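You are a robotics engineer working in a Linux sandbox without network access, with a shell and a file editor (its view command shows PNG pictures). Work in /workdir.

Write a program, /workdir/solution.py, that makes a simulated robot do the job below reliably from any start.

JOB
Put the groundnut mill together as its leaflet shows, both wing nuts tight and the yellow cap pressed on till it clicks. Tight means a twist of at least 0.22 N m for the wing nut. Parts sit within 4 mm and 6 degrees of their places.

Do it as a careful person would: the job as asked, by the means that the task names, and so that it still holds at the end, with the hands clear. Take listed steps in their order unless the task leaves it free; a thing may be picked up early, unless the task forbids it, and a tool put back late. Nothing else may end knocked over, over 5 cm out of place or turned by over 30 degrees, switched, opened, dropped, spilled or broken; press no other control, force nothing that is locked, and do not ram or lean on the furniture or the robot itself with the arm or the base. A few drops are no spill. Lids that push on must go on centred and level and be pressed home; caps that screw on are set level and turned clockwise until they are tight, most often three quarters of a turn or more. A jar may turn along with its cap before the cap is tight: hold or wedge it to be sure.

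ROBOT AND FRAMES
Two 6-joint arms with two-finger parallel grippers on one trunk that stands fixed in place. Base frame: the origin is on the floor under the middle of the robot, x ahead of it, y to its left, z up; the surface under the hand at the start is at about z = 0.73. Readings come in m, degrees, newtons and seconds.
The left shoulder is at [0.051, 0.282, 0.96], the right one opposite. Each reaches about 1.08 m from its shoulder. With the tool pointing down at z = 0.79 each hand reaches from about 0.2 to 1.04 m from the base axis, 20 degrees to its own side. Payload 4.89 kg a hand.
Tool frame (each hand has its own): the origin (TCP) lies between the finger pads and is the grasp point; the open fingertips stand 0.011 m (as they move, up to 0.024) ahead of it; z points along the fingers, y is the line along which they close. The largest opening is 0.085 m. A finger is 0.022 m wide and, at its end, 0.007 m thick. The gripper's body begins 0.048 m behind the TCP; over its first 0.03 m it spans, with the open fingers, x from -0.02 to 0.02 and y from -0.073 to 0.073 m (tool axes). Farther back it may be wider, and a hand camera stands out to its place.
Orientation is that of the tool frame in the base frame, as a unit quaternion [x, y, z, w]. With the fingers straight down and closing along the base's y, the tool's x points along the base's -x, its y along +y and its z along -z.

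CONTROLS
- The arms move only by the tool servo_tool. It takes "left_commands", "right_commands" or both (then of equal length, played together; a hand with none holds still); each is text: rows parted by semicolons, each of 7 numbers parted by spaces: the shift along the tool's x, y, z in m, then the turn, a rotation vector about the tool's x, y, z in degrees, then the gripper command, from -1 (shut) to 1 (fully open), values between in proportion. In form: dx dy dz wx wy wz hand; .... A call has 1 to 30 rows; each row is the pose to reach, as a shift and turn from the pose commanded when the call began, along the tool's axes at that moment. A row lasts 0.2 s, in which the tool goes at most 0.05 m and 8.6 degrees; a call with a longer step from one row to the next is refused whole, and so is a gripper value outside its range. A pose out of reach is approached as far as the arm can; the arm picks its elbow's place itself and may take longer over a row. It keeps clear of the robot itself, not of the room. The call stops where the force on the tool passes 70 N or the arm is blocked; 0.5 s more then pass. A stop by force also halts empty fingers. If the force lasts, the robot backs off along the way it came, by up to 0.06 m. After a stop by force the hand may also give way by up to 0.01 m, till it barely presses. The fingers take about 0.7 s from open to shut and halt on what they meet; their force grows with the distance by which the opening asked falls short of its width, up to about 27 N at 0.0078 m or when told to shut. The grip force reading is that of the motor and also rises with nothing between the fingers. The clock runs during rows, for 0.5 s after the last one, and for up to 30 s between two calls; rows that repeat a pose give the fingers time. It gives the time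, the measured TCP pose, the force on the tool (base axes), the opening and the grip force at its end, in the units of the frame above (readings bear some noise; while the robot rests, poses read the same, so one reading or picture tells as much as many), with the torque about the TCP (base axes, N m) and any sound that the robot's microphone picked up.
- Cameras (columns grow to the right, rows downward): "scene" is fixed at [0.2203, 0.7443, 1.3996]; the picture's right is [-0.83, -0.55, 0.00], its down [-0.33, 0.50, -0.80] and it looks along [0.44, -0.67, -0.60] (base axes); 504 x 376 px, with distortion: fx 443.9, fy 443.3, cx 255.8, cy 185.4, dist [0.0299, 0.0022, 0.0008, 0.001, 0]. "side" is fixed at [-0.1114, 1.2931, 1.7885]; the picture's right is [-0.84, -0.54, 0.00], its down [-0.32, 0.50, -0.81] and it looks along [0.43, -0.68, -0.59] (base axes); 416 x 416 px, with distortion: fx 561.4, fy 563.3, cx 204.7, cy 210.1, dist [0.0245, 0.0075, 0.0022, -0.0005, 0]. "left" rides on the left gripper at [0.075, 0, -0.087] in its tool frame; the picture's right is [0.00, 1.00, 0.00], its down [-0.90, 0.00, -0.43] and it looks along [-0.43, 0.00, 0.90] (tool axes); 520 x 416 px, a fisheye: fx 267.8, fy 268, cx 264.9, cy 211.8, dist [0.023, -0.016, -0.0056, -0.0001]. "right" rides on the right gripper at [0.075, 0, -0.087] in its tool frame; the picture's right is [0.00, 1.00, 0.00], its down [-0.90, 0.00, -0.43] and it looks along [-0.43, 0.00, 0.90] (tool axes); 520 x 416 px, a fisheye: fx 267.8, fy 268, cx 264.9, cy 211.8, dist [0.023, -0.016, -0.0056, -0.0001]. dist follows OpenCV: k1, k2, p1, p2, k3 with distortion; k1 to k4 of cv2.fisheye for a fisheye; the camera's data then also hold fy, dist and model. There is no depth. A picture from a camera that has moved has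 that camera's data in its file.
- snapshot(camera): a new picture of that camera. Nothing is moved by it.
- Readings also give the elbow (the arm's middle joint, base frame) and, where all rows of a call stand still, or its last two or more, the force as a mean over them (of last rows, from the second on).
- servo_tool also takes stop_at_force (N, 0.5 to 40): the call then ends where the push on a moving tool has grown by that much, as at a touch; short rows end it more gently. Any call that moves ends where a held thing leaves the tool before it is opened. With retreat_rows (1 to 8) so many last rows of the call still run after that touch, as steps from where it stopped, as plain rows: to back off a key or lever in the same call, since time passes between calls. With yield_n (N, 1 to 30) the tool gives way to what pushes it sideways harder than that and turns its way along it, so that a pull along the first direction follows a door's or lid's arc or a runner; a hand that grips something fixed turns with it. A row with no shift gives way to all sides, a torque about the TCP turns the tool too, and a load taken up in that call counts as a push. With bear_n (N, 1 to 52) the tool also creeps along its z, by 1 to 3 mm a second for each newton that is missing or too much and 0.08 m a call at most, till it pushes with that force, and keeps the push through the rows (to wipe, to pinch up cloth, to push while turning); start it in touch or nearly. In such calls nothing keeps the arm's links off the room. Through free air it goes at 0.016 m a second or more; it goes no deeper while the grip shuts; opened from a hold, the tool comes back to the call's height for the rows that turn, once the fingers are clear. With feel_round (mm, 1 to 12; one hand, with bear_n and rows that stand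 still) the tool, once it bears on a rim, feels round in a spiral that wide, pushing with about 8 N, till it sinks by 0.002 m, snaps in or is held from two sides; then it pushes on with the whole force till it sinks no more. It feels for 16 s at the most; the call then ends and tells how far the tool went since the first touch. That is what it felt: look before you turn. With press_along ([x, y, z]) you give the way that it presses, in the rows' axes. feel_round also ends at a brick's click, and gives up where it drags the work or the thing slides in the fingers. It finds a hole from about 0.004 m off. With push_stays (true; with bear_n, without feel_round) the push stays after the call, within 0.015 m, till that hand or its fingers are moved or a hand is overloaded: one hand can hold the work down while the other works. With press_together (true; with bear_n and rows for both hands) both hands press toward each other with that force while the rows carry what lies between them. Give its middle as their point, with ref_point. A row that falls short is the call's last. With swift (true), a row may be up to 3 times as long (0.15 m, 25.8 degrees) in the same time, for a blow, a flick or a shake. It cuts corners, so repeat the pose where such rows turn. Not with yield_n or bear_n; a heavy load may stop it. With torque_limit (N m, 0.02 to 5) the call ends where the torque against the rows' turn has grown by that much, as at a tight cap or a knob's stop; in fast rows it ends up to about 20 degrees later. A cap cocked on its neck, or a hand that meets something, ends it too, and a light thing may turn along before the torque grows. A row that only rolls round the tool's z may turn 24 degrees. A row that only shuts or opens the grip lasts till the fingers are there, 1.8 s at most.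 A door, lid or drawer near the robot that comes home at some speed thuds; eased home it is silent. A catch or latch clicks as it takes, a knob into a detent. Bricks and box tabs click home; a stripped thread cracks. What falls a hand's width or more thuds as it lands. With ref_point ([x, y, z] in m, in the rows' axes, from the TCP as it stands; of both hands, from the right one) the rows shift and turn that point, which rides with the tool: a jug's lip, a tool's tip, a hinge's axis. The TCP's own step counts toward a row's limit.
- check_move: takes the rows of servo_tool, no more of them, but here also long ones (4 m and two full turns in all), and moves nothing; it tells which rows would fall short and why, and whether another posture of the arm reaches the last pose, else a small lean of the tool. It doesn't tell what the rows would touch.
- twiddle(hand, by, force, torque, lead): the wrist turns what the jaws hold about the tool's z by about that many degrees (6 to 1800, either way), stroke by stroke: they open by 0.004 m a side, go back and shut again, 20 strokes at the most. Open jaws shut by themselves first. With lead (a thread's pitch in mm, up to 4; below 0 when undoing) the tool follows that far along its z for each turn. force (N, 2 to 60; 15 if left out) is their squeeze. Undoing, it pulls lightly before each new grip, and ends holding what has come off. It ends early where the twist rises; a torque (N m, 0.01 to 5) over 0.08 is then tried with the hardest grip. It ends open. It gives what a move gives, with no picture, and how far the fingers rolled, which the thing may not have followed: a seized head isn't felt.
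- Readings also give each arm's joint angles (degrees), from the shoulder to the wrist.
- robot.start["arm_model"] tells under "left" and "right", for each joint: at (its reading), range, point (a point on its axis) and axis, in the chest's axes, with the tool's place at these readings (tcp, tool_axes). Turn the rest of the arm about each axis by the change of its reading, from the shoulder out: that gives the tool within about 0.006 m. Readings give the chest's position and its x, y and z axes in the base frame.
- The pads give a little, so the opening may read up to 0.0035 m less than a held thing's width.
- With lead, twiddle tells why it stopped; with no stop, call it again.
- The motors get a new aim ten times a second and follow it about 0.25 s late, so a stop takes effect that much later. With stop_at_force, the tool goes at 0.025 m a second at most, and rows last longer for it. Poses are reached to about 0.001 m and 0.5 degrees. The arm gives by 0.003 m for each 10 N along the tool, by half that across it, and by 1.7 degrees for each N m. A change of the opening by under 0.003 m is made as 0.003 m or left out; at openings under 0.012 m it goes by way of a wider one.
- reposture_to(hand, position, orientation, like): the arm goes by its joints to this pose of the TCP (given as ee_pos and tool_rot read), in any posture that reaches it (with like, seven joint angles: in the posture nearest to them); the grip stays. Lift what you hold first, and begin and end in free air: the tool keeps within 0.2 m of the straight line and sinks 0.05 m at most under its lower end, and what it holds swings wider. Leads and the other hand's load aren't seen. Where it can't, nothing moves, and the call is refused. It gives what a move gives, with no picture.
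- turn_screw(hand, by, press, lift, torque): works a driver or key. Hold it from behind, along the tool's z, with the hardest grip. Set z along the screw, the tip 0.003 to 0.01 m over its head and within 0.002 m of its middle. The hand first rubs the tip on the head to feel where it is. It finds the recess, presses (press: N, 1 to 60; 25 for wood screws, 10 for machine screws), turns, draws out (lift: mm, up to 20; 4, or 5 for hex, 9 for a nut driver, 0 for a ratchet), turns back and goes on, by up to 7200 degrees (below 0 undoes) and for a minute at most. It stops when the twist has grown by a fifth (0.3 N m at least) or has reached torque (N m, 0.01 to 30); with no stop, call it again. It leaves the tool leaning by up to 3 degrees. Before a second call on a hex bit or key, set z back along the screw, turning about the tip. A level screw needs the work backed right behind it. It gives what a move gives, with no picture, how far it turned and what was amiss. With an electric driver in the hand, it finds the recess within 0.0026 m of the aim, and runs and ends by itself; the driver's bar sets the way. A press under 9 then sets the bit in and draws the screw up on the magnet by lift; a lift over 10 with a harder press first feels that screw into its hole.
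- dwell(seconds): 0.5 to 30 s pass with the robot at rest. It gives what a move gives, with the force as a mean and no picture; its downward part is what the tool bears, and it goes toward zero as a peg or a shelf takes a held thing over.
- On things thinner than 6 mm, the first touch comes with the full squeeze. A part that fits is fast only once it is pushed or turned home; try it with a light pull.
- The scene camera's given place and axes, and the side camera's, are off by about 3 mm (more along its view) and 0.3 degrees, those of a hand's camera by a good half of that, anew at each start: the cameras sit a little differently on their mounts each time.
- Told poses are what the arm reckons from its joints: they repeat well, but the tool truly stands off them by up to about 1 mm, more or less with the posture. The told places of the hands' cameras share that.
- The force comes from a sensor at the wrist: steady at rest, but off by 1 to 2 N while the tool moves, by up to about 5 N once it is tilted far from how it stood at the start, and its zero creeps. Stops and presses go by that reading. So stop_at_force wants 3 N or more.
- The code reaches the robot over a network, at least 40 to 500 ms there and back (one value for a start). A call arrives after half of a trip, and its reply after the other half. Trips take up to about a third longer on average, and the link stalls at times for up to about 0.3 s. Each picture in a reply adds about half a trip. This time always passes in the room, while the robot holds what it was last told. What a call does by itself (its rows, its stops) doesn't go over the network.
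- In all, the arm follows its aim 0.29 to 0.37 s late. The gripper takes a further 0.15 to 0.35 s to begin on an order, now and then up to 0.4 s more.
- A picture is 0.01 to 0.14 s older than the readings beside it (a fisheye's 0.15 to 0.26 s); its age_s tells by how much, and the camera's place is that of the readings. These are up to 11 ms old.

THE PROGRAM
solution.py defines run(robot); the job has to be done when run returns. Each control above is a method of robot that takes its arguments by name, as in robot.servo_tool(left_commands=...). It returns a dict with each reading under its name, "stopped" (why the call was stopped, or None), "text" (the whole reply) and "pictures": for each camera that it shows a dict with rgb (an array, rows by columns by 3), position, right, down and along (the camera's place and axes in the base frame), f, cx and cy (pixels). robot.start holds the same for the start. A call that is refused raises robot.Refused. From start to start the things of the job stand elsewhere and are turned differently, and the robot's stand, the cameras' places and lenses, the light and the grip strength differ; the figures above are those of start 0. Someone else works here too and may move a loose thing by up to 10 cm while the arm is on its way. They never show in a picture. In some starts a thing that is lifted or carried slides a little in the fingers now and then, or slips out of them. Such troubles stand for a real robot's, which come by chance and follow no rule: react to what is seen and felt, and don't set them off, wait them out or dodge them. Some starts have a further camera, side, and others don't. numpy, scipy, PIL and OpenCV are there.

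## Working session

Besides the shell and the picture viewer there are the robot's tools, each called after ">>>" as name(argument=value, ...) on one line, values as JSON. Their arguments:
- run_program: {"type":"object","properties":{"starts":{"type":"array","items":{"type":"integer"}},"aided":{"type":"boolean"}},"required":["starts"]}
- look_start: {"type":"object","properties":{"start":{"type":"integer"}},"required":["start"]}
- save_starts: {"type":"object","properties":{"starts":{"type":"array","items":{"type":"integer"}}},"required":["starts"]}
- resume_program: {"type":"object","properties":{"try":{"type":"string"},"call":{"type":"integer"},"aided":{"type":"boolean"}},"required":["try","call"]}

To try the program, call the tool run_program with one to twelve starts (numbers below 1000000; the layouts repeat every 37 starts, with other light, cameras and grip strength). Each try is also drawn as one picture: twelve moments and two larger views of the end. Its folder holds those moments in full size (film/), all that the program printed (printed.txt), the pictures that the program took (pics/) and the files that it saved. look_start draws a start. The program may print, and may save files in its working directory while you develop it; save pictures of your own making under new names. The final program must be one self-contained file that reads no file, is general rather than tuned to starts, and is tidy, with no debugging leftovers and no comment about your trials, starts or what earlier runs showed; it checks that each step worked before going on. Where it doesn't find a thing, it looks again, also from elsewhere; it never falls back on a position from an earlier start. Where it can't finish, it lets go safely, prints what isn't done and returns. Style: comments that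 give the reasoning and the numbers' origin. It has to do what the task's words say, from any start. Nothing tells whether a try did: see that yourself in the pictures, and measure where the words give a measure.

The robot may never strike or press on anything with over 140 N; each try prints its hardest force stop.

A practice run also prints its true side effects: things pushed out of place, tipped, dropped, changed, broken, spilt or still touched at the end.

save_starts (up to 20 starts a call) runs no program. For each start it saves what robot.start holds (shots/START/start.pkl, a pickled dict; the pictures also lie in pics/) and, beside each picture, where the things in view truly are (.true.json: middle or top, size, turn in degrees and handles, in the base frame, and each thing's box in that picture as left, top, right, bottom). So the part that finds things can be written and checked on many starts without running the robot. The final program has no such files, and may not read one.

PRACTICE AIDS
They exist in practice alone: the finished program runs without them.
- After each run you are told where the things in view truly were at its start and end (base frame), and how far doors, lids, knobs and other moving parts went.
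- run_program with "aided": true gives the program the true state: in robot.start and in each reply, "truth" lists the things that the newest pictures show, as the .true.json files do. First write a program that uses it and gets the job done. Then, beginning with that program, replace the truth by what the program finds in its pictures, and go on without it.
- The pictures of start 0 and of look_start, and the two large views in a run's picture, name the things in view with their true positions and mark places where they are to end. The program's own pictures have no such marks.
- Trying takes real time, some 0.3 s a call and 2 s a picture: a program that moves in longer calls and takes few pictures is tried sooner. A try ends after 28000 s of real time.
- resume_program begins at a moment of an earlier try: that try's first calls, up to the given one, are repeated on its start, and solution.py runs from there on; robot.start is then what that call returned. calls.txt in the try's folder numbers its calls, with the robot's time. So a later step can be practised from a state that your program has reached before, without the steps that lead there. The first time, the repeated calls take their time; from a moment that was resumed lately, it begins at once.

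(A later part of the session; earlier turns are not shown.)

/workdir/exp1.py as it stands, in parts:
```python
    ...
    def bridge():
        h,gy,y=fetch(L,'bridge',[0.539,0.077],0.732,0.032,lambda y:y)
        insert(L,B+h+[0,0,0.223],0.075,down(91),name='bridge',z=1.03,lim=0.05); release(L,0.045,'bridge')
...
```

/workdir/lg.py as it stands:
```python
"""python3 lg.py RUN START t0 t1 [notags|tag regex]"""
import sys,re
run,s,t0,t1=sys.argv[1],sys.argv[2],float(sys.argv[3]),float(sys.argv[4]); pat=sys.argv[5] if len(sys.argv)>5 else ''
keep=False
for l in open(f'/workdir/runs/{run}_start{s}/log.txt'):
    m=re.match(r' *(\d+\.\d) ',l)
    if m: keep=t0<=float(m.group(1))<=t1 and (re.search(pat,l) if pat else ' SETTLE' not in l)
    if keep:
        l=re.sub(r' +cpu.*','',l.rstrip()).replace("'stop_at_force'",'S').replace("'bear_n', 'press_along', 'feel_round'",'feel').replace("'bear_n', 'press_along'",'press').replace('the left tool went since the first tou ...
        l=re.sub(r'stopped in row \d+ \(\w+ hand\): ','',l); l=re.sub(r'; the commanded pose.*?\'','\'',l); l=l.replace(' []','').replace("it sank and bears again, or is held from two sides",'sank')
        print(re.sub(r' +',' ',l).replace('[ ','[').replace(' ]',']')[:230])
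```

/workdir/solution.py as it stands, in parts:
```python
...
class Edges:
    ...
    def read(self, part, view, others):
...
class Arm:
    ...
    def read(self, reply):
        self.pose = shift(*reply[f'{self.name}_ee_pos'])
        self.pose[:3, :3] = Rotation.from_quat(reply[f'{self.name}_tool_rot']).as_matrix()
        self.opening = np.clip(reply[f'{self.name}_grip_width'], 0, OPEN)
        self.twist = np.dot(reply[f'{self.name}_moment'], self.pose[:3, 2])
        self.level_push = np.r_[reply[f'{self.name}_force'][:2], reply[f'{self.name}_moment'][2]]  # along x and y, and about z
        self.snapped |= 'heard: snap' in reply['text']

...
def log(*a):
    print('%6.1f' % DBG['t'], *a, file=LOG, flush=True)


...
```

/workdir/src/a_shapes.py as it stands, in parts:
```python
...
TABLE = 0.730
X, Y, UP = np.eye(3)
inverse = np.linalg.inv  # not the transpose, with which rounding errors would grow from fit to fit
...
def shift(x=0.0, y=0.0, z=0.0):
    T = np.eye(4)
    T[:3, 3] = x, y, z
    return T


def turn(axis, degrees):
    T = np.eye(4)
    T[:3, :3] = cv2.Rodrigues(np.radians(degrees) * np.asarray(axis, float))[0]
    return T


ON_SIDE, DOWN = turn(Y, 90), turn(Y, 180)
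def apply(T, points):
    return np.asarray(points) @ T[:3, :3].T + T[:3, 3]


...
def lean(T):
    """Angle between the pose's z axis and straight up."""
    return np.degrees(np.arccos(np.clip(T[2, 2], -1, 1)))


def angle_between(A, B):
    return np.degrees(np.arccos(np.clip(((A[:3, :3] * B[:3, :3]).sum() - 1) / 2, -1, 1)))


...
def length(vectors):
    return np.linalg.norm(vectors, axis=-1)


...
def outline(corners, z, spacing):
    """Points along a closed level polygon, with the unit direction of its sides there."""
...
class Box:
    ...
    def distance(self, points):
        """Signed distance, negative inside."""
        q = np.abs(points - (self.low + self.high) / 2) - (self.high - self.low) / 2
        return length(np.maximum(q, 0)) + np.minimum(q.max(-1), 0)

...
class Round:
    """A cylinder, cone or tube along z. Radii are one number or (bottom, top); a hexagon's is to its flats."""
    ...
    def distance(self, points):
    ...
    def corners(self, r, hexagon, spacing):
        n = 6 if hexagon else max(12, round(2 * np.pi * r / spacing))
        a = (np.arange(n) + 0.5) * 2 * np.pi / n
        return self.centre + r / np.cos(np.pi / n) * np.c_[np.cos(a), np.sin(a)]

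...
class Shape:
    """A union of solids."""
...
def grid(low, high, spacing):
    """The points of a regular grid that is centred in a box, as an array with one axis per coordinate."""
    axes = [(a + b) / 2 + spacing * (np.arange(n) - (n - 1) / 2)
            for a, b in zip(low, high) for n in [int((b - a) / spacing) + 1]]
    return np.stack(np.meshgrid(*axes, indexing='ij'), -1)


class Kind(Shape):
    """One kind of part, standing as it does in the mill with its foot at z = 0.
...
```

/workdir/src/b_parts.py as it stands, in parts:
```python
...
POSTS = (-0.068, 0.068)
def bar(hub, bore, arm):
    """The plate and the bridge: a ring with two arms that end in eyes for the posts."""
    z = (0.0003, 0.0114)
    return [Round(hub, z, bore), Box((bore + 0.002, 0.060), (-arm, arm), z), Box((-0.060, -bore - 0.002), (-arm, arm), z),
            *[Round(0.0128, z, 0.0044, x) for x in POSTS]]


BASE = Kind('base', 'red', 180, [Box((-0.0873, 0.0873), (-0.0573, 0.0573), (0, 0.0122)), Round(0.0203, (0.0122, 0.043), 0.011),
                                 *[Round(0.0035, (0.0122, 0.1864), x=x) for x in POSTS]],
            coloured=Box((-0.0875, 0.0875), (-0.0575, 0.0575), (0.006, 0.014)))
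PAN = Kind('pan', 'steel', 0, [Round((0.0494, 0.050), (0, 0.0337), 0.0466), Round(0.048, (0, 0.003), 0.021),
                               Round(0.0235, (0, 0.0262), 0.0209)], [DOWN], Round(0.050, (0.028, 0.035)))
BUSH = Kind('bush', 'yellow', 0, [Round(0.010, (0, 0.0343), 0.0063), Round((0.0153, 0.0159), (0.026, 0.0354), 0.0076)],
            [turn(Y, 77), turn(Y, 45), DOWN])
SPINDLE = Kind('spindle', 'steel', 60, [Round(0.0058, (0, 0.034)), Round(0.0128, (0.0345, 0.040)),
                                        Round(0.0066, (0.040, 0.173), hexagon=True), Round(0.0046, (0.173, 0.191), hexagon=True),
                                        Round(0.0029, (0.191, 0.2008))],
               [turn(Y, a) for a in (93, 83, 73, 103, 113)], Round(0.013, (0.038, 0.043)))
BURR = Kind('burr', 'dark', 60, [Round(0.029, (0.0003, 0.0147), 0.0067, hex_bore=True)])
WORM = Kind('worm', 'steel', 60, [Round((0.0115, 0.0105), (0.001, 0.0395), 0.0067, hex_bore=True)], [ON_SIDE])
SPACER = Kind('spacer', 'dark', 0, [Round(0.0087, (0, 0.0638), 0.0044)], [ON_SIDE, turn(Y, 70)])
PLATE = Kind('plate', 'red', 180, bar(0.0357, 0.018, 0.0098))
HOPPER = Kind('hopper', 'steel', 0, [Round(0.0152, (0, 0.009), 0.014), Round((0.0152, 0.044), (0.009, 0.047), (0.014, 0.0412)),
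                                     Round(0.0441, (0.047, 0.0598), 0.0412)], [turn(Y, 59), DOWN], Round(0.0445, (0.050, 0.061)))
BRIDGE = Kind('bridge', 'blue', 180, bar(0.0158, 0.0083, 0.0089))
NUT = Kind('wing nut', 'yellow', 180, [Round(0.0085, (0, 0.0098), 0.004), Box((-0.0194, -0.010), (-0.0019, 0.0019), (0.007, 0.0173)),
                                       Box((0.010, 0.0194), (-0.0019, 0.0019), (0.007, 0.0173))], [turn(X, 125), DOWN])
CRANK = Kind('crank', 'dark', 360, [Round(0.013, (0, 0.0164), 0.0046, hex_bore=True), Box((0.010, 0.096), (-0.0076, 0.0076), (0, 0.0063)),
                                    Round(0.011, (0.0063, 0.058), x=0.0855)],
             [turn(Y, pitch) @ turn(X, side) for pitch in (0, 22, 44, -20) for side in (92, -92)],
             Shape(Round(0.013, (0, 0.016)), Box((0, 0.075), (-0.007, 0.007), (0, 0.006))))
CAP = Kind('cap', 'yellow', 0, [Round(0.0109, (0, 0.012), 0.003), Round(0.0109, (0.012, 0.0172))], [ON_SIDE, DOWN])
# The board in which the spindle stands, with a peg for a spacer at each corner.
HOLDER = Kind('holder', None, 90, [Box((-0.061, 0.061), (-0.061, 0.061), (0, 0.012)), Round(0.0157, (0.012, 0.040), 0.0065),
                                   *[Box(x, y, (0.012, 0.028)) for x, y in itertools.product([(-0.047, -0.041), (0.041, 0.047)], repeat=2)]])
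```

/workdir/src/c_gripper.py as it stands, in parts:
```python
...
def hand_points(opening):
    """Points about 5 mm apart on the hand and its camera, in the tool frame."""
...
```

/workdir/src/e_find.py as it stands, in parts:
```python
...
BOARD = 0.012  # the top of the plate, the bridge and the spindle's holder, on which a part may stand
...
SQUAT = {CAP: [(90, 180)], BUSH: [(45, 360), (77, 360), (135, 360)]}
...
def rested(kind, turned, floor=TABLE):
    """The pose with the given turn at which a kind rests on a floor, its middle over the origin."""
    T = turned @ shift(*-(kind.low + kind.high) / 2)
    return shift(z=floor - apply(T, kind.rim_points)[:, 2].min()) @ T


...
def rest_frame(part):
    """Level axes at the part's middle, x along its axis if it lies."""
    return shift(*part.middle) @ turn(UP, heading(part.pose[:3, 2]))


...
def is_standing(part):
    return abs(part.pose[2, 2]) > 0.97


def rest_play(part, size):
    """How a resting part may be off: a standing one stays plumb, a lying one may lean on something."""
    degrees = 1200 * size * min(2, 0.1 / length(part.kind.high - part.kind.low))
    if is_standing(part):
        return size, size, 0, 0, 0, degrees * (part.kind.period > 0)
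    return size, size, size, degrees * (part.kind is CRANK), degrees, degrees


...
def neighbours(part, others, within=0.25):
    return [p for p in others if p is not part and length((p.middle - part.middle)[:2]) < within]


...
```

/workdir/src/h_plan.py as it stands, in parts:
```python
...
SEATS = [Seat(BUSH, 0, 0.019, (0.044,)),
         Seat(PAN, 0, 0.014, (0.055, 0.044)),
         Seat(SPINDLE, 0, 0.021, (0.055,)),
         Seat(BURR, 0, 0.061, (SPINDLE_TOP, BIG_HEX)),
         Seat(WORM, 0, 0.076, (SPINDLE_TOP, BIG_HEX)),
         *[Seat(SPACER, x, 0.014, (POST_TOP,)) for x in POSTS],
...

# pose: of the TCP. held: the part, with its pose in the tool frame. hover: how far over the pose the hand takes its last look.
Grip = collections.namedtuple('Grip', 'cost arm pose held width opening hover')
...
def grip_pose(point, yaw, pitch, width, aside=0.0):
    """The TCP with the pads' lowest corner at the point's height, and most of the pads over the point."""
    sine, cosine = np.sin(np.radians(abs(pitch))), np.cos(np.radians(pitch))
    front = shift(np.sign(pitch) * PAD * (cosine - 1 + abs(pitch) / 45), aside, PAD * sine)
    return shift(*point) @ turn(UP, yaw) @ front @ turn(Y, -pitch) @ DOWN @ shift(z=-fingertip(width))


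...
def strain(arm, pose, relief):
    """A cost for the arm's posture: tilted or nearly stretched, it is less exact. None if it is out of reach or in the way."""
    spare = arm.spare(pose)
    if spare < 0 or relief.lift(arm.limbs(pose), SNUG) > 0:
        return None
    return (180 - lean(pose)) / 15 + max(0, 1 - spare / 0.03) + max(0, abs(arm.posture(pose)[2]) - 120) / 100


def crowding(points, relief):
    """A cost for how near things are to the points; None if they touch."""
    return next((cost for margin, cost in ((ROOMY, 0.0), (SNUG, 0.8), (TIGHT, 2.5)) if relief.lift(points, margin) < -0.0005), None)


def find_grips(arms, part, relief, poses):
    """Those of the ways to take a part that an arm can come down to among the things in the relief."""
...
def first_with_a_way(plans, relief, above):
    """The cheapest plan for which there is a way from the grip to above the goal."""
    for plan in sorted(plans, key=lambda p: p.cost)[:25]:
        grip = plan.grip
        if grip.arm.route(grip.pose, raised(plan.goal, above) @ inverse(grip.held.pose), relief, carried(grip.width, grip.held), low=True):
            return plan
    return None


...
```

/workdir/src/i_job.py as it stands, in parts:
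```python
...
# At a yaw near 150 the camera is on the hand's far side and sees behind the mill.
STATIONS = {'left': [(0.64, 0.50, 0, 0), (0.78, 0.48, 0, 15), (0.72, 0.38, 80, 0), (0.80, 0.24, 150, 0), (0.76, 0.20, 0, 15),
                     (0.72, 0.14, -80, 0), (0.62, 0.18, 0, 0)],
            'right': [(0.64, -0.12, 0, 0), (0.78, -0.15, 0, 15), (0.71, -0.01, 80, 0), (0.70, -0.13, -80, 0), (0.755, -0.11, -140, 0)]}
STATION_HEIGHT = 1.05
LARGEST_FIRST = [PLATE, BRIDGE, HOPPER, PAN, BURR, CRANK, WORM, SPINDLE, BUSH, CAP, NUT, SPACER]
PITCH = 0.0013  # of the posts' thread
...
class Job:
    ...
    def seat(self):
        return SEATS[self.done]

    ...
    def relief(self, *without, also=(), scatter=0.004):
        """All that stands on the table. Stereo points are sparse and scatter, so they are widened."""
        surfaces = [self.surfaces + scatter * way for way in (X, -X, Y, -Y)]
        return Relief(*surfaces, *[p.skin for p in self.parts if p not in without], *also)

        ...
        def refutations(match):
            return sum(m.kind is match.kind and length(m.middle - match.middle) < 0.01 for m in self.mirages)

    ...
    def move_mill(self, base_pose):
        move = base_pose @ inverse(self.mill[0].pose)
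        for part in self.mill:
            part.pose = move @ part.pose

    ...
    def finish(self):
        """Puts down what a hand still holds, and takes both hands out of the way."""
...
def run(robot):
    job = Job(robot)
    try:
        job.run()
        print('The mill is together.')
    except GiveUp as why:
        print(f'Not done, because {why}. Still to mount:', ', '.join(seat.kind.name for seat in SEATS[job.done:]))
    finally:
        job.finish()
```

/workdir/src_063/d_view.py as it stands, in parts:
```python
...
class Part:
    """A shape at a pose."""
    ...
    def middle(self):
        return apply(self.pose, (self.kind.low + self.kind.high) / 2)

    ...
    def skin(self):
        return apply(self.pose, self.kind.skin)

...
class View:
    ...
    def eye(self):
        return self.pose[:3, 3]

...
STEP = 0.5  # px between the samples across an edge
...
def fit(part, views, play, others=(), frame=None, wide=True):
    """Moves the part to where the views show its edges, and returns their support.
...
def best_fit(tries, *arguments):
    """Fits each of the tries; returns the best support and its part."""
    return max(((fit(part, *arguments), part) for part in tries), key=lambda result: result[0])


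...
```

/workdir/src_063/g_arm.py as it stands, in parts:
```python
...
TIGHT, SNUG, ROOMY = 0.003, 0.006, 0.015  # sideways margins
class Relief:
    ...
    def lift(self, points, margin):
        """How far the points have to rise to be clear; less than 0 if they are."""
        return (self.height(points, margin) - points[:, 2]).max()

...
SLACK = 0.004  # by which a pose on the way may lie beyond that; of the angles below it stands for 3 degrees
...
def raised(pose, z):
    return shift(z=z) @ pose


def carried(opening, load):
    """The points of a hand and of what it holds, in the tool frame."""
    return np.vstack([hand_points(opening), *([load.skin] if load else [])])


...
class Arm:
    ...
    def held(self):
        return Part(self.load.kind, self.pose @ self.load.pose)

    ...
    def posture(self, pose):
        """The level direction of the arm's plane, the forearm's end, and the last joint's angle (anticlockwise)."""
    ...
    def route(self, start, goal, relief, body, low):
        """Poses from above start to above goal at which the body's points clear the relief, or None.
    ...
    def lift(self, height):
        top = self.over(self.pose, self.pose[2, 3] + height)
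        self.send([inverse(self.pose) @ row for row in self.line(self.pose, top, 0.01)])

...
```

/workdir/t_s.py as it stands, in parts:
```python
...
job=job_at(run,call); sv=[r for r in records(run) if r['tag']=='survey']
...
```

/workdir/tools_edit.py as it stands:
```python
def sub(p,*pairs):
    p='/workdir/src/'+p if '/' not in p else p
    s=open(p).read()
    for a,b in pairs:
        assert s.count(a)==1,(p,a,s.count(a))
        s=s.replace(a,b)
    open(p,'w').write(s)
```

```bash
cd /workdir; sed -n 18,77p src/c_gripper.py; cat src/f_stereo.py; python3 build.py final; awk '{n=length($0); if(n>120)a++; if(n>130)b++; if(n>140)c++} END{print a,b,c}' solution.py; grep -n "dbg\|note(" solution.py; cat build.py
```

```text
    """A finger link: a flat bar with round ends between two (y, z) points."""

    def __init__(self, a, b, radius, half_width):
        self.a, self.b, self.radius, self.half_width = np.array(a), np.array(b), radius, half_width
        self.low = np.r_[-half_width, np.minimum(a, b) - radius]
        self.high = np.r_[half_width, np.maximum(a, b) + radius]

    def distance(self, points):
        p, along = points[..., 1:] - self.a, self.b - self.a
        side = length(p - np.clip(p @ along / (along @ along), 0, 1)[..., None] * along) - self.radius
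        end = abs(points[..., 0]) - self.half_width
        return np.hypot(np.maximum(side, 0), np.maximum(end, 0)) + np.minimum(np.maximum(side, end), 0)


def gripper(opening):
    """The hand in the tool frame, without its camera; sizes from the task's text and the hand's own pictures."""
    tip, face = fingertip(opening), opening / 2
    swing = np.arcsin(0.0368 / 0.0575) - np.arcsin((face - 0.0057) / 0.0575)
    knuckle = np.array([face + 0.0078, tip - 0.048])
    back = knuckle + (0.018, -0.0035)
    elbow = np.array([0.0306, -0.0837]) + 0.0318 * np.array([np.cos(swing - 0.13), np.sin(swing - 0.13)])
    solids = [Box((-0.02, 0.02), (-0.03, 0.03), (-0.1, -PALM)), Round(0.038, (-0.15, -0.078))]
    for side in (-1, 1):
        m = np.array([side, 1])
        solids += [Box((-0.011, 0.011), sorted(side * np.array([face, face + 0.007])), (tip - 0.0375, tip)),
                   Link(m * (face + 0.007, tip - 0.012), m * knuckle, 0.005, 0.007),
                   Link(m * knuckle, m * back, 0.006, 0.008),
                   Link(m * (0.0135, -0.0772), m * knuckle, 0.006, 0.02),
                   Link(m * elbow, m * back, 0.006, 0.014),
                   Link(m * (0.0306, -0.0837), m * elbow, 0.007, 0.014)]
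    return Shape(*solids)


@functools.cache
def hand_points(opening):
    """Points about 5 mm apart on the hand and its camera, in the tool frame."""
    points = []
    for solid in (*gripper(opening).solids, CAMERA):
        axes = [np.linspace(a, b, 2 + int((b - a) / 0.005)) for a, b in zip(solid.low, solid.high)]
        block = np.stack(np.meshgrid(*axes), -1).reshape(-1, 3)
        points.append(block[abs(solid.distance(block) + 0.0015) < 0.0025])
    return np.vstack(points)


class FingerEdges:
    """The edges of the wide open fingers that the hand's own camera shows, in the tool frame."""
    ENDS = np.array([[(0.0113, 0.0491, -0.0235), (0.0113, 0.0491, 0.0065)], [(0.0113, 0.0440, -0.0235), (0.0113, 0.0440, 0.0065)],
                     [(0.0108, 0.0440, 0.0079), (0.0108, 0.0490, 0.0079)], [(0.0113, 0.0450, -0.0269), (0.0113, 0.0490, -0.0269)],
                     [(0.0063, 0.0425, 0.0105), (-0.0057, 0.0425, 0.0105)], [(-0.0107, 0.0426, 0.0035), (-0.0107, 0.0426, -0.0175)]])

    def edges(self, eye):
        ends = np.vstack([self.ENDS, self.ENDS * (1, -1, 1)])
        return np.vstack([np.linspace(a, b, 10) for a, b in ends]), np.repeat(unit(ends[:, 1] - ends[:, 0]), 10, axis=0)

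    def hides(self, points, eye):
        return np.zeros(len(points), bool)


FINGER_EDGES = FingerEdges()


def stereo_points(near, far):
    """Points on the surfaces that two views show, the second taken a little further along x.

    Both are mapped onto the table's plane, where a thing's height turns into a shift along x.
    """
    pixel = 0.0015
    plane = grid(near.eye * (1, 1, 0) + (-0.3, -0.5, TABLE), near.eye * (1, 1, 0) + (0.65, 0.5, TABLE), pixel)[:, :, 0].swapaxes(0, 1)
    images, masks = zip(*[(sample(v.rgb, p).astype(np.uint8), sample(v.unscreened, p) > 0.99)
                          for v in (near, far) for p in [v.project(plane)]])
    matcher = cv2.StereoSGBM_create(-24, 96, 5, P1=400, P2=2400, disp12MaxDiff=1, uniquenessRatio=15,
                                    speckleWindowSize=60, speckleRange=1)
    pad = ((0, 0), (72, 24), (0, 0))
    disparity = matcher.compute(*[np.pad(image, pad) for image in images])[:, 72:-24] / 16
    # Only where the picture changes along x is the shift measured rather than guessed.
    contrast = length(cv2.Sobel(images[0], cv2.CV_32F, 1, 0)) / 14
    rows, columns = np.nonzero(masks[0] & (disparity > 0.5) & (contrast > 3 * near.arm.contrast))
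    seen = masks[1][rows, np.maximum(columns - disparity[rows, columns].astype(int), 0)]
    rows, columns = rows[seen], columns[seen]
    base = length(far.eye - near.eye)
    return near.eye + (plane[rows, columns] - near.eye) * (base / (base + pixel * disparity[rows, columns]))[:, None]


def map_surfaces(views):
    """Points, one per 6 mm cell, of all that rises from the table and that two pairs of views agree on."""
    clouds = [stereo_points(near, far) for near, far in zip(views[::2], views[1::2])]
    clouds = [c[c[:, 2] > TABLE + 0.015] for c in clouds]
    clouds = [c[np.unique(c // 0.003, axis=0, return_index=True)[1]] for c in clouds]
    points = np.vstack(clouds)
    votes = sum(cKDTree(c).query(points, k=[3], distance_upper_bound=0.006)[0][:, 0] < 1 for c in clouds)
    points = points[votes >= 2]
    return points[np.unique(points // 0.006, axis=0, return_index=True)[1]]


def without_strays(points):
    """Fewer than seven points together are noise."""
    return points[cKDTree(points).query(points, k=[7], distance_upper_bound=0.015)[0][:, 0] < 1]
2283 lines
98 32 3
"""python3 build.py [final] [resume RUN CALL] [patch FILE]: joins src/ into solution.py"""
import glob,sys,pickle,base64,zlib
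A=sys.argv
final='final' in A
text=''.join(open(f).read() for f in sorted(glob.glob('/workdir/src/*.py')) if not (final and 'y_debug' in f))
if final: text=''.join(l for l in text.splitlines(True) if not l.rstrip().endswith('#dbg'))
if 'resume' in A:
    k=A.index('resume'); state=pickle.load(open(f'/workdir/runs/{A[k+1]}/states.pkl','rb'))[int(A[k+2])]
    import cv2
    first=A[A.index('first')+1] if 'first' in A else A[k+1]
    f=[r for r in pickle.load(open(f'/workdir/runs/{first}/records.pkl','rb')) if r['tag']=='found'][0]
    ds=[pickle.load(open(f'/workdir/runs/{first}/v%03d.pkl'%n,'rb')) for n in [r for r in pickle.load(open(f'/workdir/runs/{first}/records.pkl','rb')) if r['tag']=='survey'][0]['views'][::2]]
    for d in ds: d['pic']['rgb']=cv2.imencode('.jpg',cv2.imdecode(d['pic']['rgb'],1),[cv2.IMWRITE_JPEG_QUALITY,90])[1]; d['truth']=None
    state['first']=ds,f['mill']+f['loose']
    text+='\nimport base64, zlib\nRESUME = pickle.loads(zlib.decompress(base64.b64decode(%r)))\n'%base64.b64encode(zlib.compress(pickle.dumps(state)))
if 'stop' in A: text+='\nSTOP_AT = %s\n'%A[A.index('stop')+1]
if 'patch' in A: text+='\n'+open(A[A.index('patch')+1]).read()
compile(text,'solution.py','exec'); open('/workdir/solution.py','w').write(text); print(len(text.splitlines()),'lines')
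```

```bash
cd /workdir; grep -n '.\{131,\}' src/[a-i]*.py | grep -v '#dbg' | cut -c5-; python3 - <<'E'
import ast,collections,re
s=open('/workdir/solution.py').read(); t=ast.parse(s)
defs=[]
for n in ast.walk(t):
    if isinstance(n,(ast.FunctionDef,ast.ClassDef)): defs.append(n.name)
    if isinstance(n,ast.Name) and isinstance(n.ctx,ast.Store): defs.append(n.id)
    if isinstance(n,ast.Attribute) and isinstance(n.ctx,ast.Store): defs.append(n.attr)
    if isinstance(n,ast.arg): defs.append(n.arg)
    if isinstance(n,ast.alias): defs.append(n.name)
uses=collections.Counter([n.id for n in ast.walk(t) if isinstance(n,ast.Name) and isinstance(n.ctx,ast.Load)]+[n.attr for n in ast.walk(t) if isinstance(n,ast.Attribute) and isinstance(n.ctx,ast.Load)])
print('unused',sorted({d for d in defs if not uses[d]}))
for f in ast.walk(t):
    if isinstance(f,ast.FunctionDef):
        L={n.id for n in ast.walk(f) if isinstance(n,ast.Name) and isinstance(n.ctx,ast.Load)}
        S={n.id for n in ast.walk(f) if isinstance(n,ast.Name) and isinstance(n.ctx,ast.Store)}|{a.arg for a in f.args.args}
        u=S-L-{'_','self'}
        if u: print(f.name,u)
E
```

```text
a_shapes.py:148:        return [outline(self.corners(r, hexagon, step), z, step) for radii, hexagon, step in circles for r, z in zip(radii, self.z) if r]
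b_parts.py:34:NUT = Kind('wing nut', 'yellow', 180, [Round(0.0085, (0, 0.0098), 0.004), Box((-0.0194, -0.010), (-0.0019, 0.0019), (0.007, 0.0173)),
b_parts.py:36:CRANK = Kind('crank', 'dark', 360, [Round(0.013, (0, 0.0164), 0.0046, hex_bore=True), Box((0.010, 0.096), (-0.0076, 0.0076), (0, 0.0063)),
b_parts.py:43:                                   *[Box(x, y, (0.012, 0.028)) for x, y in itertools.product([(-0.047, -0.041), (0.041, 0.047)], repeat=2)]])
c_gripper.py:66:                     [(0.0063, 0.0425, 0.0105), (-0.0057, 0.0425, 0.0105)], [(-0.0107, 0.0426, 0.0035), (-0.0107, 0.0426, -0.0175)]])
d_view.py:136:        self.points, self.slopes, self.profiles = map(np.vstack, zip(self.none, *[self.read(part, view, others) for view in views]))
d_view.py:172:        return self.offsets[1:-1][k] + STEP * (after - before) / np.maximum(4 * at - 2 * before - 2 * after, 1e-6) * (weight > 0), weight
d_view.py:231:    """Puts a standing part at the mean of where each view alone shows it: a joint fit sides with one of two views that disagree."""
e_find.py:51:    merits = np.array([np.max([sum(cv2.filter2D(v[k], -1, w) for k, w in levels.items()) for v in volumes], axis=0) for levels in weights])
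e_find.py:104:    """Whether a part is really there. Chance can match up to 0.4 of its edges; the more show beyond that, the less colour it takes.
e_find.py:130:        return max(((fit(p, views, rest_play(part, 0.003), others, rest_frame(p), wide), p) for p, wide in tries), key=lambda f: f[0])
e_find.py:133:        return part.kind is SPACER and is_standing(part) or any(other.distance(np.r_[tried.middle[:2], TABLE + BOARD / 2]) < within for other in others)
e_find.py:155:        turns = [np.eye(4), DOWN, *[turn(UP, yaw) @ turn(Y, tilt) for tilt, span in SQUAT[part.kind] for yaw in range(0, span, 20)]]
f_stereo.py:9:    plane = grid(near.eye * (1, 1, 0) + (-0.3, -0.5, TABLE), near.eye * (1, 1, 0) + (0.65, 0.5, TABLE), pixel)[:, :, 0].swapaxes(0, 1)
g_arm.py:140:        limit = min(degrees * SLACK / 3, (end - self.shoulder) @ ahead - 0.18, length(end[:2]) - 0.38, *length(hand[:, :2]) - 0.22)
h_plan.py:94:                yield part.pose @ grip_pose((hold.x, 0, hold.height), yaw, pitch, hold.width, aside), part.pose, hold.width, hold.gap
h_plan.py:142:    return next((cost for margin, cost in ((ROOMY, 0.0), (SNUG, 0.8), (TIGHT, 2.5)) if relief.lift(points, margin) < -0.0005), None)
h_plan.py:176:        if grip.arm.route(grip.pose, raised(plan.goal, above) @ inverse(grip.held.pose), relief, carried(grip.width, grip.held), low=True):
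h_plan.py:245:        return all(None not in (strain(grip.arm, pose, relief), crowding(apply(pose, hand_points(grip.opening)), relief)) for pose in poses)
h_plan.py:293:                    cost += spot_cost + crowded + 500 * fall + lean(goal) / 8 + abs(arm.posture(tool)[2] - arm.posture(grip.pose)[2]) / 400
i_job.py:9:            'right': [(0.64, -0.12, 0, 0), (0.78, -0.15, 0, 15), (0.71, -0.01, 80, 0), (0.70, -0.13, -80, 0), (0.755, -0.11, -140, 0)]}
i_job.py:115:            self.move_mill(min((found[0].pose @ turn(UP, a) for a in (0, 180)), key=lambda T: angle_between(T, self.mill[0].pose)))
i_job.py:121:        missing = collections.Counter(seat.kind for seat in SEATS[len(self.mill) - 1:]) - collections.Counter(p.kind for p in kept)
i_job.py:136:        one_missed = sum(p.kind is part.kind and not refutations(p) for p in parts) < sum(seat.kind is part.kind for seat in SEATS)
i_job.py:168:        """Fits a known part anew, and returns whether the views show it. A hexagon that may be far off is tried at three turns."""
i_job.py:170:        support, seen = best_fit([Part(part.kind, part.pose @ turn(UP, a)) for a in yaws], views, play, neighbours(part, self.parts), frame)
i_job.py:225:        support, wide_support = fit(held, [view], play, self.mill, frame, wide=False), fit(slid, [view], 3.5 * play, self.mill, frame)
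i_job.py:290:        return [grip._replace(cost=grip.cost + 0.7 * (grip.arm is not self.active) + self.setbacks * self.random.random() / 2) for grip in grips]
i_job.py:516:        """Presses on the upper end of a bar that is wedged on the posts, and returns whether it slid home. A pull would lock it."""
i_job.py:520:        grip = min(find_grips(self.arms, bar, relief, [(pose, bar.pose, 0.0, 0.0) for pose in poses]), key=lambda g: g.cost, default=None)
i_job.py:577:        """Turns the gripped crank along the bridge. The spindle follows with 8 degrees of play, which a swing to both sides evens out."""
i_job.py:581:        """The crank spins freely, so a brush can have turned it since it was put on. The fingers still reach its hub past the cap."""
unused ['_', 'numpy']
colour_volume {'level'}
flanks {'eye', 'spacing'}
edges {'eye'}
hides {'eye'}
```

```bash
cd /workdir; cp -r src src_064; cat > e1.py <<'E'
from tools_edit import sub
sub('a_shapes.py',
 ("""        return [outline(self.corners(r, hexagon, step), z, step) for radii, hexagon, step in circles for r, z in zip(radii, self.z) if r]
""","""        return [outline(self.corners(r, hexagon, step), z, step)
                for radii, hexagon, step in circles for r, z in zip(radii, self.z) if r]
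"""))
s=open('/workdir/src/b_parts.py').read()
s=s[:s.index("BASE = Kind(")]+'''BASE = Kind('base', 'red', 180,
            [Box((-0.0873, 0.0873), (-0.0573, 0.0573), (0, 0.0122)), Round(0.0203, (0.0122, 0.043), 0.011),
             *[Round(0.0035, (0.0122, 0.1864), x=x) for x in POSTS]],
            coloured=Box((-0.0875, 0.0875), (-0.0575, 0.0575), (0.006, 0.014)))
PAN = Kind('pan', 'steel', 0,
           [Round((0.0494, 0.050), (0, 0.0337), 0.0466), Round(0.048, (0, 0.003), 0.021), Round(0.0235, (0, 0.0262), 0.0209)],
           rests=[DOWN], coloured=Round(0.050, (0.028, 0.035)))
BUSH = Kind('bush', 'yellow', 0,
            [Round(0.010, (0, 0.0343), 0.0063), Round((0.0153, 0.0159), (0.026, 0.0354), 0.0076)],
            rests=[turn(Y, 77), turn(Y, 45), DOWN])
SPINDLE = Kind('spindle', 'steel', 60,
               [Round(0.0058, (0, 0.034)), Round(0.0128, (0.0345, 0.040)), Round(0.0066, (0.040, 0.173), hexagon=True),
                Round(0.0046, (0.173, 0.191), hexagon=True), Round(0.0029, (0.191, 0.2008))],
               rests=[turn(Y, tilt) for tilt in (93, 83, 73, 103, 113)], coloured=Round(0.013, (0.038, 0.043)))
BURR = Kind('burr', 'dark', 60, [Round(0.029, (0.0003, 0.0147), 0.0067, hex_bore=True)])
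WORM = Kind('worm', 'steel', 60, [Round((0.0115, 0.0105), (0.001, 0.0395), 0.0067, hex_bore=True)], rests=[ON_SIDE])
SPACER = Kind('spacer', 'dark', 0, [Round(0.0087, (0, 0.0638), 0.0044)], rests=[ON_SIDE, turn(Y, 70)])
PLATE = Kind('plate', 'red', 180, bar(0.0357, 0.018, 0.0098))
HOPPER = Kind('hopper', 'steel', 0,
              [Round(0.0152, (0, 0.009), 0.014), Round((0.0152, 0.044), (0.009, 0.047), (0.014, 0.0412)),
               Round(0.0441, (0.047, 0.0598), 0.0412)],
              rests=[turn(Y, 59), DOWN], coloured=Round(0.0445, (0.050, 0.061)))
BRIDGE = Kind('bridge', 'blue', 180, bar(0.0158, 0.0083, 0.0089))
NUT = Kind('wing nut', 'yellow', 180,
           [Round(0.0085, (0, 0.0098), 0.004),
            *[Box(x, (-0.0019, 0.0019), (0.007, 0.0173)) for x in ((-0.0194, -0.010), (0.010, 0.0194))]],
           rests=[turn(X, 125), DOWN])
CRANK = Kind('crank', 'dark', 360,
             [Round(0.013, (0, 0.0164), 0.0046, hex_bore=True), Box((0.010, 0.096), (-0.0076, 0.0076), (0, 0.0063)),
              Round(0.011, (0.0063, 0.058), x=0.0855)],
             rests=[turn(Y, pitch) @ turn(X, side) for pitch in (0, 22, 44, -20) for side in (92, -92)],
             coloured=Shape(Round(0.013, (0, 0.016)), Box((0, 0.075), (-0.007, 0.007), (0, 0.006))))
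CAP = Kind('cap', 'yellow', 0, [Round(0.0109, (0, 0.012), 0.003), Round(0.0109, (0.012, 0.0172))], rests=[ON_SIDE, DOWN])
# The board in which the spindle stands, with a peg for a spacer at each corner.
HOLDER = Kind('holder', None, 90,
              [Box((-0.061, 0.061), (-0.061, 0.061), (0, 0.012)), Round(0.0157, (0.012, 0.040), 0.0065),
               *[Box(x, y, (0.012, 0.028)) for x, y in itertools.product([(-0.047, -0.041), (0.041, 0.047)], repeat=2)]])
'''
open('/workdir/src/b_parts.py','w').write(s)
sub('c_gripper.py',
 ("""(0.0113, 0.0491, 0.0065)], [(0.0113, 0.0440, -0.0235)""","""(0.0113, 0.0491, 0.0065)],
                     [(0.0113, 0.0440, -0.0235)"""),
 ("""(0.0108, 0.0490, 0.0079)], [(0.0113""","""(0.0108, 0.0490, 0.0079)],
                     [(0.0113"""),
 ("""(-0.0057, 0.0425, 0.0105)], [(-0.0107""","""(-0.0057, 0.0425, 0.0105)],
                     [(-0.0107"""))
sub('d_view.py',
 ("""        self.points, self.slopes, self.profiles = map(np.vstack, zip(self.none, *[self.read(part, view, others) for view in views]))
""","""        readings = [self.read(part, view, others) for view in views]
        self.points, self.slopes, self.profiles = map(np.vstack, zip(self.none, *readings))
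"""),
 ("""        return self.offsets[1:-1][k] + STEP * (after - before) / np.maximum(4 * at - 2 * before - 2 * after, 1e-6) * (weight > 0), weight
""","""        vertex = (after - before) / np.maximum(4 * at - 2 * before - 2 * after, 1e-6)  # of the parabola through the three
        return self.offsets[1:-1][k] + STEP * vertex * (weight > 0), weight
"""),
 ('''"""Puts a standing part at the mean of where each view alone shows it: a joint fit sides with one of two views that disagree."""''',
  '''"""Puts a standing part at the mean of where each view alone shows it; a joint fit sides with one of them."""'''))
sub('e_find.py',
 ("""    merits = np.array([np.max([sum(cv2.filter2D(v[k], -1, w) for k, w in levels.items()) for v in volumes], axis=0) for levels in weights])
""","""    merits = np.array([np.max([sum(cv2.filter2D(v[k], -1, w) for k, w in levels.items()) for v in volumes], axis=0)
                       for levels in weights])
"""),
 ('''"""Whether a part is really there. Chance can match up to 0.4 of its edges; the more show beyond that, the less colour it takes.

    The spindle's''','''"""Whether a part is really there.

    Chance can match up to 0.4 of its edges; the more show beyond that, the less colour it takes.
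    The spindle's'''),
 ("""        return max(((fit(p, views, rest_play(part, 0.003), others, rest_frame(p), wide), p) for p, wide in tries), key=lambda f: f[0])
""","""        play = rest_play(part, 0.003)
        return max(((fit(p, views, play, others, rest_frame(p), wide), p) for p, wide in tries), key=lambda f: f[0])
"""),
 ("""        return part.kind is SPACER and is_standing(part) or any(other.distance(np.r_[tried.middle[:2], TABLE + BOARD / 2]) < within for other in others)
""","""        under = np.r_[tried.middle[:2], TABLE + BOARD / 2]
        return part.kind is SPACER and is_standing(part) or any(other.distance(under) < within for other in others)
"""),
 ("""        turns = [np.eye(4), DOWN, *[turn(UP, yaw) @ turn(Y, tilt) for tilt, span in SQUAT[part.kind] for yaw in range(0, span, 20)]]
        return [shift(*part.middle[:2]) @ rested(part.kind, turned, max(TABLE, part.skin[:, 2].min())) for turned in turns]
""","""        tipped = [turn(UP, yaw) @ turn(Y, tilt) for tilt, span in SQUAT[part.kind] for yaw in range(0, span, 20)]
        floor = max(TABLE, part.skin[:, 2].min())
        return [shift(*part.middle[:2]) @ rested(part.kind, turned, floor) for turned in (np.eye(4), DOWN, *tipped)]
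"""))
sub('f_stereo.py',
 ("""    pixel = 0.0015
    plane = grid(near.eye * (1, 1, 0) + (-0.3, -0.5, TABLE), near.eye * (1, 1, 0) + (0.65, 0.5, TABLE), pixel)[:, :, 0].swapaxes(0, 1)
""","""    pixel, under = 0.0015, np.r_[near.eye[:2], TABLE]
    plane = grid(under + (-0.3, -0.5, 0), under + (0.65, 0.5, 0), pixel)[:, :, 0].swapaxes(0, 1)
"""))
sub('g_arm.py',
 ("""        limit = min(degrees * SLACK / 3, (end - self.shoulder) @ ahead - 0.18, length(end[:2]) - 0.38, *length(hand[:, :2]) - 0.22)
""","""        gaps = (end - self.shoulder) @ ahead - 0.18, length(end[:2]) - 0.38, *length(hand[:, :2]) - 0.22
        limit = min(degrees * SLACK / 3, *gaps)
"""))
sub('h_plan.py',
 ("""                yield part.pose @ grip_pose((hold.x, 0, hold.height), yaw, pitch, hold.width, aside), part.pose, hold.width, hold.gap
""","""                tool = part.pose @ grip_pose((hold.x, 0, hold.height), yaw, pitch, hold.width, aside)
                yield tool, part.pose, hold.width, hold.gap
"""),
 ("""    return next((cost for margin, cost in ((ROOMY, 0.0), (SNUG, 0.8), (TIGHT, 2.5)) if relief.lift(points, margin) < -0.0005), None)
""","""    costs = {ROOMY: 0.0, SNUG: 0.8, TIGHT: 2.5}
    return next((cost for margin, cost in costs.items() if relief.lift(points, margin) < -0.0005), None)
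"""),
 ("""        grip = plan.grip
        if grip.arm.route(grip.pose, raised(plan.goal, above) @ inverse(grip.held.pose), relief, carried(grip.width, grip.held), low=True):
""","""        grip = plan.grip
        goal = raised(plan.goal, above) @ inverse(grip.held.pose)
        if grip.arm.route(grip.pose, goal, relief, carried(grip.width, grip.held), low=True):
"""),
 ("""        return all(None not in (strain(grip.arm, pose, relief), crowding(apply(pose, hand_points(grip.opening)), relief)) for pose in poses)
""","""        hand = hand_points(grip.opening)
        return all(None not in (strain(grip.arm, pose, relief), crowding(apply(pose, hand), relief)) for pose in poses)
"""),
 ("""                    cost += spot_cost + crowded + 500 * fall + lean(goal) / 8 + abs(arm.posture(tool)[2] - arm.posture(grip.pose)[2]) / 400
""","""                    rolled = abs(arm.posture(tool)[2] - arm.posture(grip.pose)[2])
                    cost += spot_cost + crowded + 500 * fall + lean(goal) / 8 + rolled / 400
"""),
 ("""# pose: of the TCP. held:""","""# Costs rank the choices; 1 is as bad as a hand that leans by 15 degrees.
# pose: of the TCP. held:"""))
sub('i_job.py',
 ("""STATIONS = {'left': [(0.64, 0.50, 0, 0), (0.78, 0.48, 0, 15), (0.72, 0.38, 80, 0), (0.80, 0.24, 150, 0), (0.76, 0.20, 0, 15),
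                     (0.72, 0.14, -80, 0), (0.62, 0.18, 0, 0)],
            'right': [(0.64, -0.12, 0, 0), (0.78, -0.15, 0, 15), (0.71, -0.01, 80, 0), (0.70, -0.13, -80, 0), (0.755, -0.11, -140, 0)]}
""","""STATIONS = {'left': [(0.64, 0.50, 0, 0), (0.78, 0.48, 0, 15), (0.72, 0.38, 80, 0), (0.80, 0.24, 150, 0),
                     (0.76, 0.20, 0, 15), (0.72, 0.14, -80, 0), (0.62, 0.18, 0, 0)],
            'right': [(0.64, -0.12, 0, 0), (0.78, -0.15, 0, 15), (0.71, -0.01, 80, 0), (0.70, -0.13, -80, 0),
                      (0.755, -0.11, -140, 0)]}
"""),
 ("""            self.move_mill(min((found[0].pose @ turn(UP, a) for a in (0, 180)), key=lambda T: angle_between(T, self.mill[0].pose)))
""","""            both_ways = [found[0].pose @ turn(UP, yaw) for yaw in (0, 180)]
            self.move_mill(min(both_ways, key=lambda pose: angle_between(pose, self.mill[0].pose)))
"""),
 ("""        missing = collections.Counter(seat.kind for seat in SEATS[len(self.mill) - 1:]) - collections.Counter(p.kind for p in kept)
""","""        needed = collections.Counter(seat.kind for seat in SEATS[len(self.mill) - 1:])
        missing = needed - collections.Counter(part.kind for part in kept)
"""),
 ("""        one_missed = sum(p.kind is part.kind and not refutations(p) for p in parts) < sum(seat.kind is part.kind for seat in SEATS)
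""","""        seen_then = sum(p.kind is part.kind and not refutations(p) for p in parts)
        one_missed = seen_then < sum(seat.kind is part.kind for seat in SEATS)
"""),
 ('''"""Fits a known part anew, and returns whether the views show it. A hexagon that may be far off is tried at three turns."""''',
  '''"""Fits a known part anew, and returns whether the views show it. A loose hexagon is tried at three turns."""'''),
 ("""        support, seen = best_fit([Part(part.kind, part.pose @ turn(UP, a)) for a in yaws], views, play, neighbours(part, self.parts), frame)
""","""        tries = [Part(part.kind, part.pose @ turn(UP, yaw)) for yaw in yaws]
        support, seen = best_fit(tries, views, play, neighbours(part, self.parts), frame)
"""),
 ("""        support, wide_support = fit(held, [view], play, self.mill, frame, wide=False), fit(slid, [view], 3.5 * play, self.mill, frame)
""","""        support = fit(held, [view], play, self.mill, frame, wide=False)
        wide_support = fit(slid, [view], 3.5 * play, self.mill, frame)
"""),
 ("""        return [grip._replace(cost=grip.cost + 0.7 * (grip.arm is not self.active) + self.setbacks * self.random.random() / 2) for grip in grips]
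""","""        return [grip._replace(cost=grip.cost + 0.7 * (grip.arm is not self.active) + self.setbacks * self.random.random() / 2)
                for grip in grips]
"""),
 ('''"""Presses on the upper end of a bar that is wedged on the posts, and returns whether it slid home. A pull would lock it."""''',
  '''"""Presses on the upper end of a bar that is wedged on the posts (a pull would lock it); returns whether it slid home."""'''),
 ("""        grip = min(find_grips(self.arms, bar, relief, [(pose, bar.pose, 0.0, 0.0) for pose in poses]), key=lambda g: g.cost, default=None)
""","""        grips = find_grips(self.arms, bar, relief, [(pose, bar.pose, 0.0, 0.0) for pose in poses])
        grip = min(grips, key=lambda g: g.cost, default=None)
"""),
 ('''"""Turns the gripped crank along the bridge. The spindle follows with 8 degrees of play, which a swing to both sides evens out."""''',
  '''"""Turns the gripped crank along the bridge; a swing to both sides evens out the spindle's 8 degrees of play."""'''),
 ('''"""The crank spins freely, so a brush can have turned it since it was put on. The fingers still reach its hub past the cap."""''',
  '''"""The crank spins freely, so it may have turned since it was put on. The fingers still reach its hub past the cap."""'''),
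 ("""    except GiveUp as why:
        print(f'Not done, because {why}. Still to mount:', ', '.join(seat.kind.name for seat in SEATS[job.done:]))
    finally:
        job.finish()
""","""    except Exception as why:  # whatever it is, the hands have to let go and get clear
        log(traceback.format_exc())  #dbg
        print(f'Not done: {why}. Still to finish:', ', '.join(seat.kind.name for seat in SEATS[job.done:]))
    job.finish()
"""))
E
python3 e1.py; python3 build.py final; grep -c '.\{131,\}' solution.py; python3 t_s.py 063_start474 133 2; python3 build.py
```

```text
2317 lines
0
took 10.796672344207764
bush [0.8058 0.2603 0.7457] lean 48 x [-0.6645 -0.0688 -0.7441] (np.float64(0.5482005848626244), np.float64(0.4550943421612461)) ([0.805, 0.259, 0.749], 45)
  plan left cost 0.8/5.1 tilt 0->48 roll 9->-40 w 0.031 goal [0.63   0.08   0.7477] lean 0
2490 lines
```

```bash
cd /workdir; python3 build.py resume 063_start474 133 stop 2
```

```text
2495 lines
```

>>> resume_program(try="runs/063_start474", call=133, aided=true)

```text
start 474: the program ran to its end; ended at 870 s after 267 calls; force stops 0; side effects: none; picture: runs/065_start474/film.png
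truly, at the start (base frame, m): mill base middle [0.733, 0.231, 0.823], turned -90.0 degrees; paste pan middle [0.806, 0.472, 0.747], turned -97.0 degrees; spindle bush middle [0.836, 0.218, 0.748], turned 125.0 degrees; mill spindle middle [0.748, 0.015, 0.843], turned -93.0 degrees; grinding burr middle [0.521, 0.451, 0.737], turned -173.0 degrees; feed worm middle [0.719, 0.523, 0.75], turned 10.0 degrees; post spacer middle [0.837, 0.319, 0.762], turned -126.0 degrees; post spacer middle [0.696, 0.363, 0.762], turned 132.0 degrees; post spacer middle [0.819, -0.007, 0.762], turned 36.0 degrees; post spacer middle [0.87, 0.02, 0.762], turned 138.0 degrees; grinding plate middle [0.591, 0.212, 0.736], turned 98.0 degrees; mill hopper middle [0.631, 0.476, 0.76], turned -102.0 degrees; mill bridge middle [0.498, 0.238, 0.736], turned -101.0 degrees; mill crank middle [0.785, 0.112, 0.759], turned -3.0 degrees; wing nut middle [0.569, 0.333, 0.739], turned -5.0 degrees; wing nut middle [0.49, 0.043, 0.739], turned 29.0 degrees
truly, at the end (base frame, m): mill base middle [0.733, 0.231, 0.823], turned -90.0 degrees; paste pan middle [0.733, 0.23, 0.761], turned -128.0 degrees; spindle bush middle [0.733, 0.231, 0.767], turned -24.0 degrees; mill spindle middle [0.748, 0.015, 0.843], turned -93.0 degrees; grinding burr middle [0.521, 0.451, 0.737], turned -173.0 degrees; feed worm middle [0.719, 0.523, 0.75], turned 10.0 degrees; post spacer middle [0.837, 0.319, 0.762], turned -126.0 degrees; post spacer middle [0.696, 0.363, 0.762], turned 132.0 degrees; post spacer middle [0.819, -0.007, 0.762], turned 36.0 degrees; post spacer middle [0.87, 0.02, 0.762], turned 138.0 degrees; grinding plate middle [0.591, 0.212, 0.736], turned 98.0 degrees; mill hopper middle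 [0.631, 0.476, 0.76], turned -102.0 degrees; mill bridge middle [0.498, 0.238, 0.736], turned -101.0 degrees; mill crank middle [0.785, 0.112, 0.759], turned -3.0 degrees; wing nut middle [0.569, 0.333, 0.739], turned -5.0 degrees; wing nut middle [0.49, 0.043, 0.739], turned 29.0 degrees
Trying again: the bush slipped out of the fingers.
Not done: test ends. Still to finish: spindle, burr, worm, spacer, spacer, plate, hopper, spacer, spacer, bridge, wing nut, wing nut, crank, cap
```

```bash
cd /workdir; python3 lg.py 065 474 275 920 'RETRY|TOPPLED|REFIT|PLAN|SEATED|STEP|LOAD|LOWERED|  bush' | cut -c1-170 | head -24; python3 build.py
```

```text
 281.0 STEP 133 recover 0 bush
 363.9 STEP 185 advance 0 bush
 395.1 TOPPLED bush [0.8044 0.2602 0.7512] sup 0.44 moved [-0.6 0.2 2.4] rot [0.3 -1.2 0.1] ERR [-0.6 1.2 2.2] tilt 45/47.7 [79, 80]
 395.1 PLAN bush [0.8044 0.2602 0.7512] left cost 1.7/6.9 tilt 15->63 roll 9->-166 rise 0.009 goal [0.7328 0.232 0.749]
 408.6 PLAN bush [0.8044 0.2602 0.7512] left cost 1.6/6.7 tilt 15->63 roll 9->-166 rise 0.009 goal [0.7327 0.2317 0.749]
 417.9 REFIT bush [0.8047 0.26 0.7512] sup 0.43 moved [0.3 -0.2 0.] rot [-0. -0. -1.4] ERR [-0.3 1. 2.2] tilt 45/47.7 [83]
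 433.2 RETRY why the bush slipped out of the fingers
 433.2 STEP 206 recover 0 bush
 515.0 STEP 258 advance 0 bush
 546.6 TOPPLED bush [0.8393 0.267 0.7445] sup 0.40 moved [-1. 0. 0.1] rot [0.8 -0. -4.7] ERR [-0.7 1. 0.5] tilt 79/79.9 [108, 109]
 546.6 PLAN bush [0.8393 0.267 0.7445] left cost 1.7/13.8 tilt 0->0 roll -41->29 rise 0.000 goal [0.64 0.3357 0.7405]
 558.5 REFIT bush [0.8396 0.266 0.7445] sup 0.28 moved [0.3 -1. 0.] rot [-0. -0. -1.4] ERR [-0.4 -0. 0.5] tilt 79/79.9 [110]
 662.8 STEP 328 advance 0 bush
 693.1 TOPPLED bush [0.6312 0.3457 0.7446] sup 0.50 moved [-0.1 -0.4 -1.6] rot [-0.9 -0.7 -0.1] ERR [0.2 0.7 0.6] tilt 79/79.1 [135, 136]
 693.1 PLAN bush [0.6312 0.3457 0.7446] left cost 3.4/7.0 tilt 38->41 roll -76->-92 rise 0.000 goal [0.615 0.38 0.73]
 707.6 REFIT bush [0.6306 0.3455 0.7446] sup 0.49 moved [-0.6 -0.2 0.] rot [-0. -0. -0.7] ERR [-0.4 0.5 0.6] tilt 79/79.1 [137]
 727.0 STEP 346 advance 0 bush
 735.6 TOPPLED bush [0.6153 0.3815 0.7477] sup 0.50 moved [0.3 1.5 0.] rot [0. 0. -80.4] ERR [-0.7 0.5 -0.3] tilt 0/0.0 [138, 139]
 735.6 PLAN bush [0.6153 0.3815 0.7477] left cost 0.0/0.0 tilt 0->0 roll 35->34 rise 0.000 goal [0.7322 0.2318 0.749]
 750.3 PLAN bush [0.6153 0.3815 0.7477] left cost 0.1/0.2 tilt 0->0 roll 110->125 rise 0.000 goal [0.7325 0.2315 0.749]
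 762.6 REFIT bush [0.6155 0.3815 0.7477] sup 0.47 moved [0.2 0. 0.] rot [0. 0. 0.] ERR [-0.5 0.5 -0.3] tilt 0/0.0 [142]
 777.6 LOAD bush [0.7334 0.2308 0.8016] sup 0.57 moved [1. -0. -1.6] rot [-0. -0.5 0.] ERR [0.4 0.8 1.6] tilt 0/0.6 why 0.57 [143]
 781.7 LOWERED foot 0.0435 through 0.022
 802.8 LOWERED foot 0.0202 through 0.022
2490 lines
```

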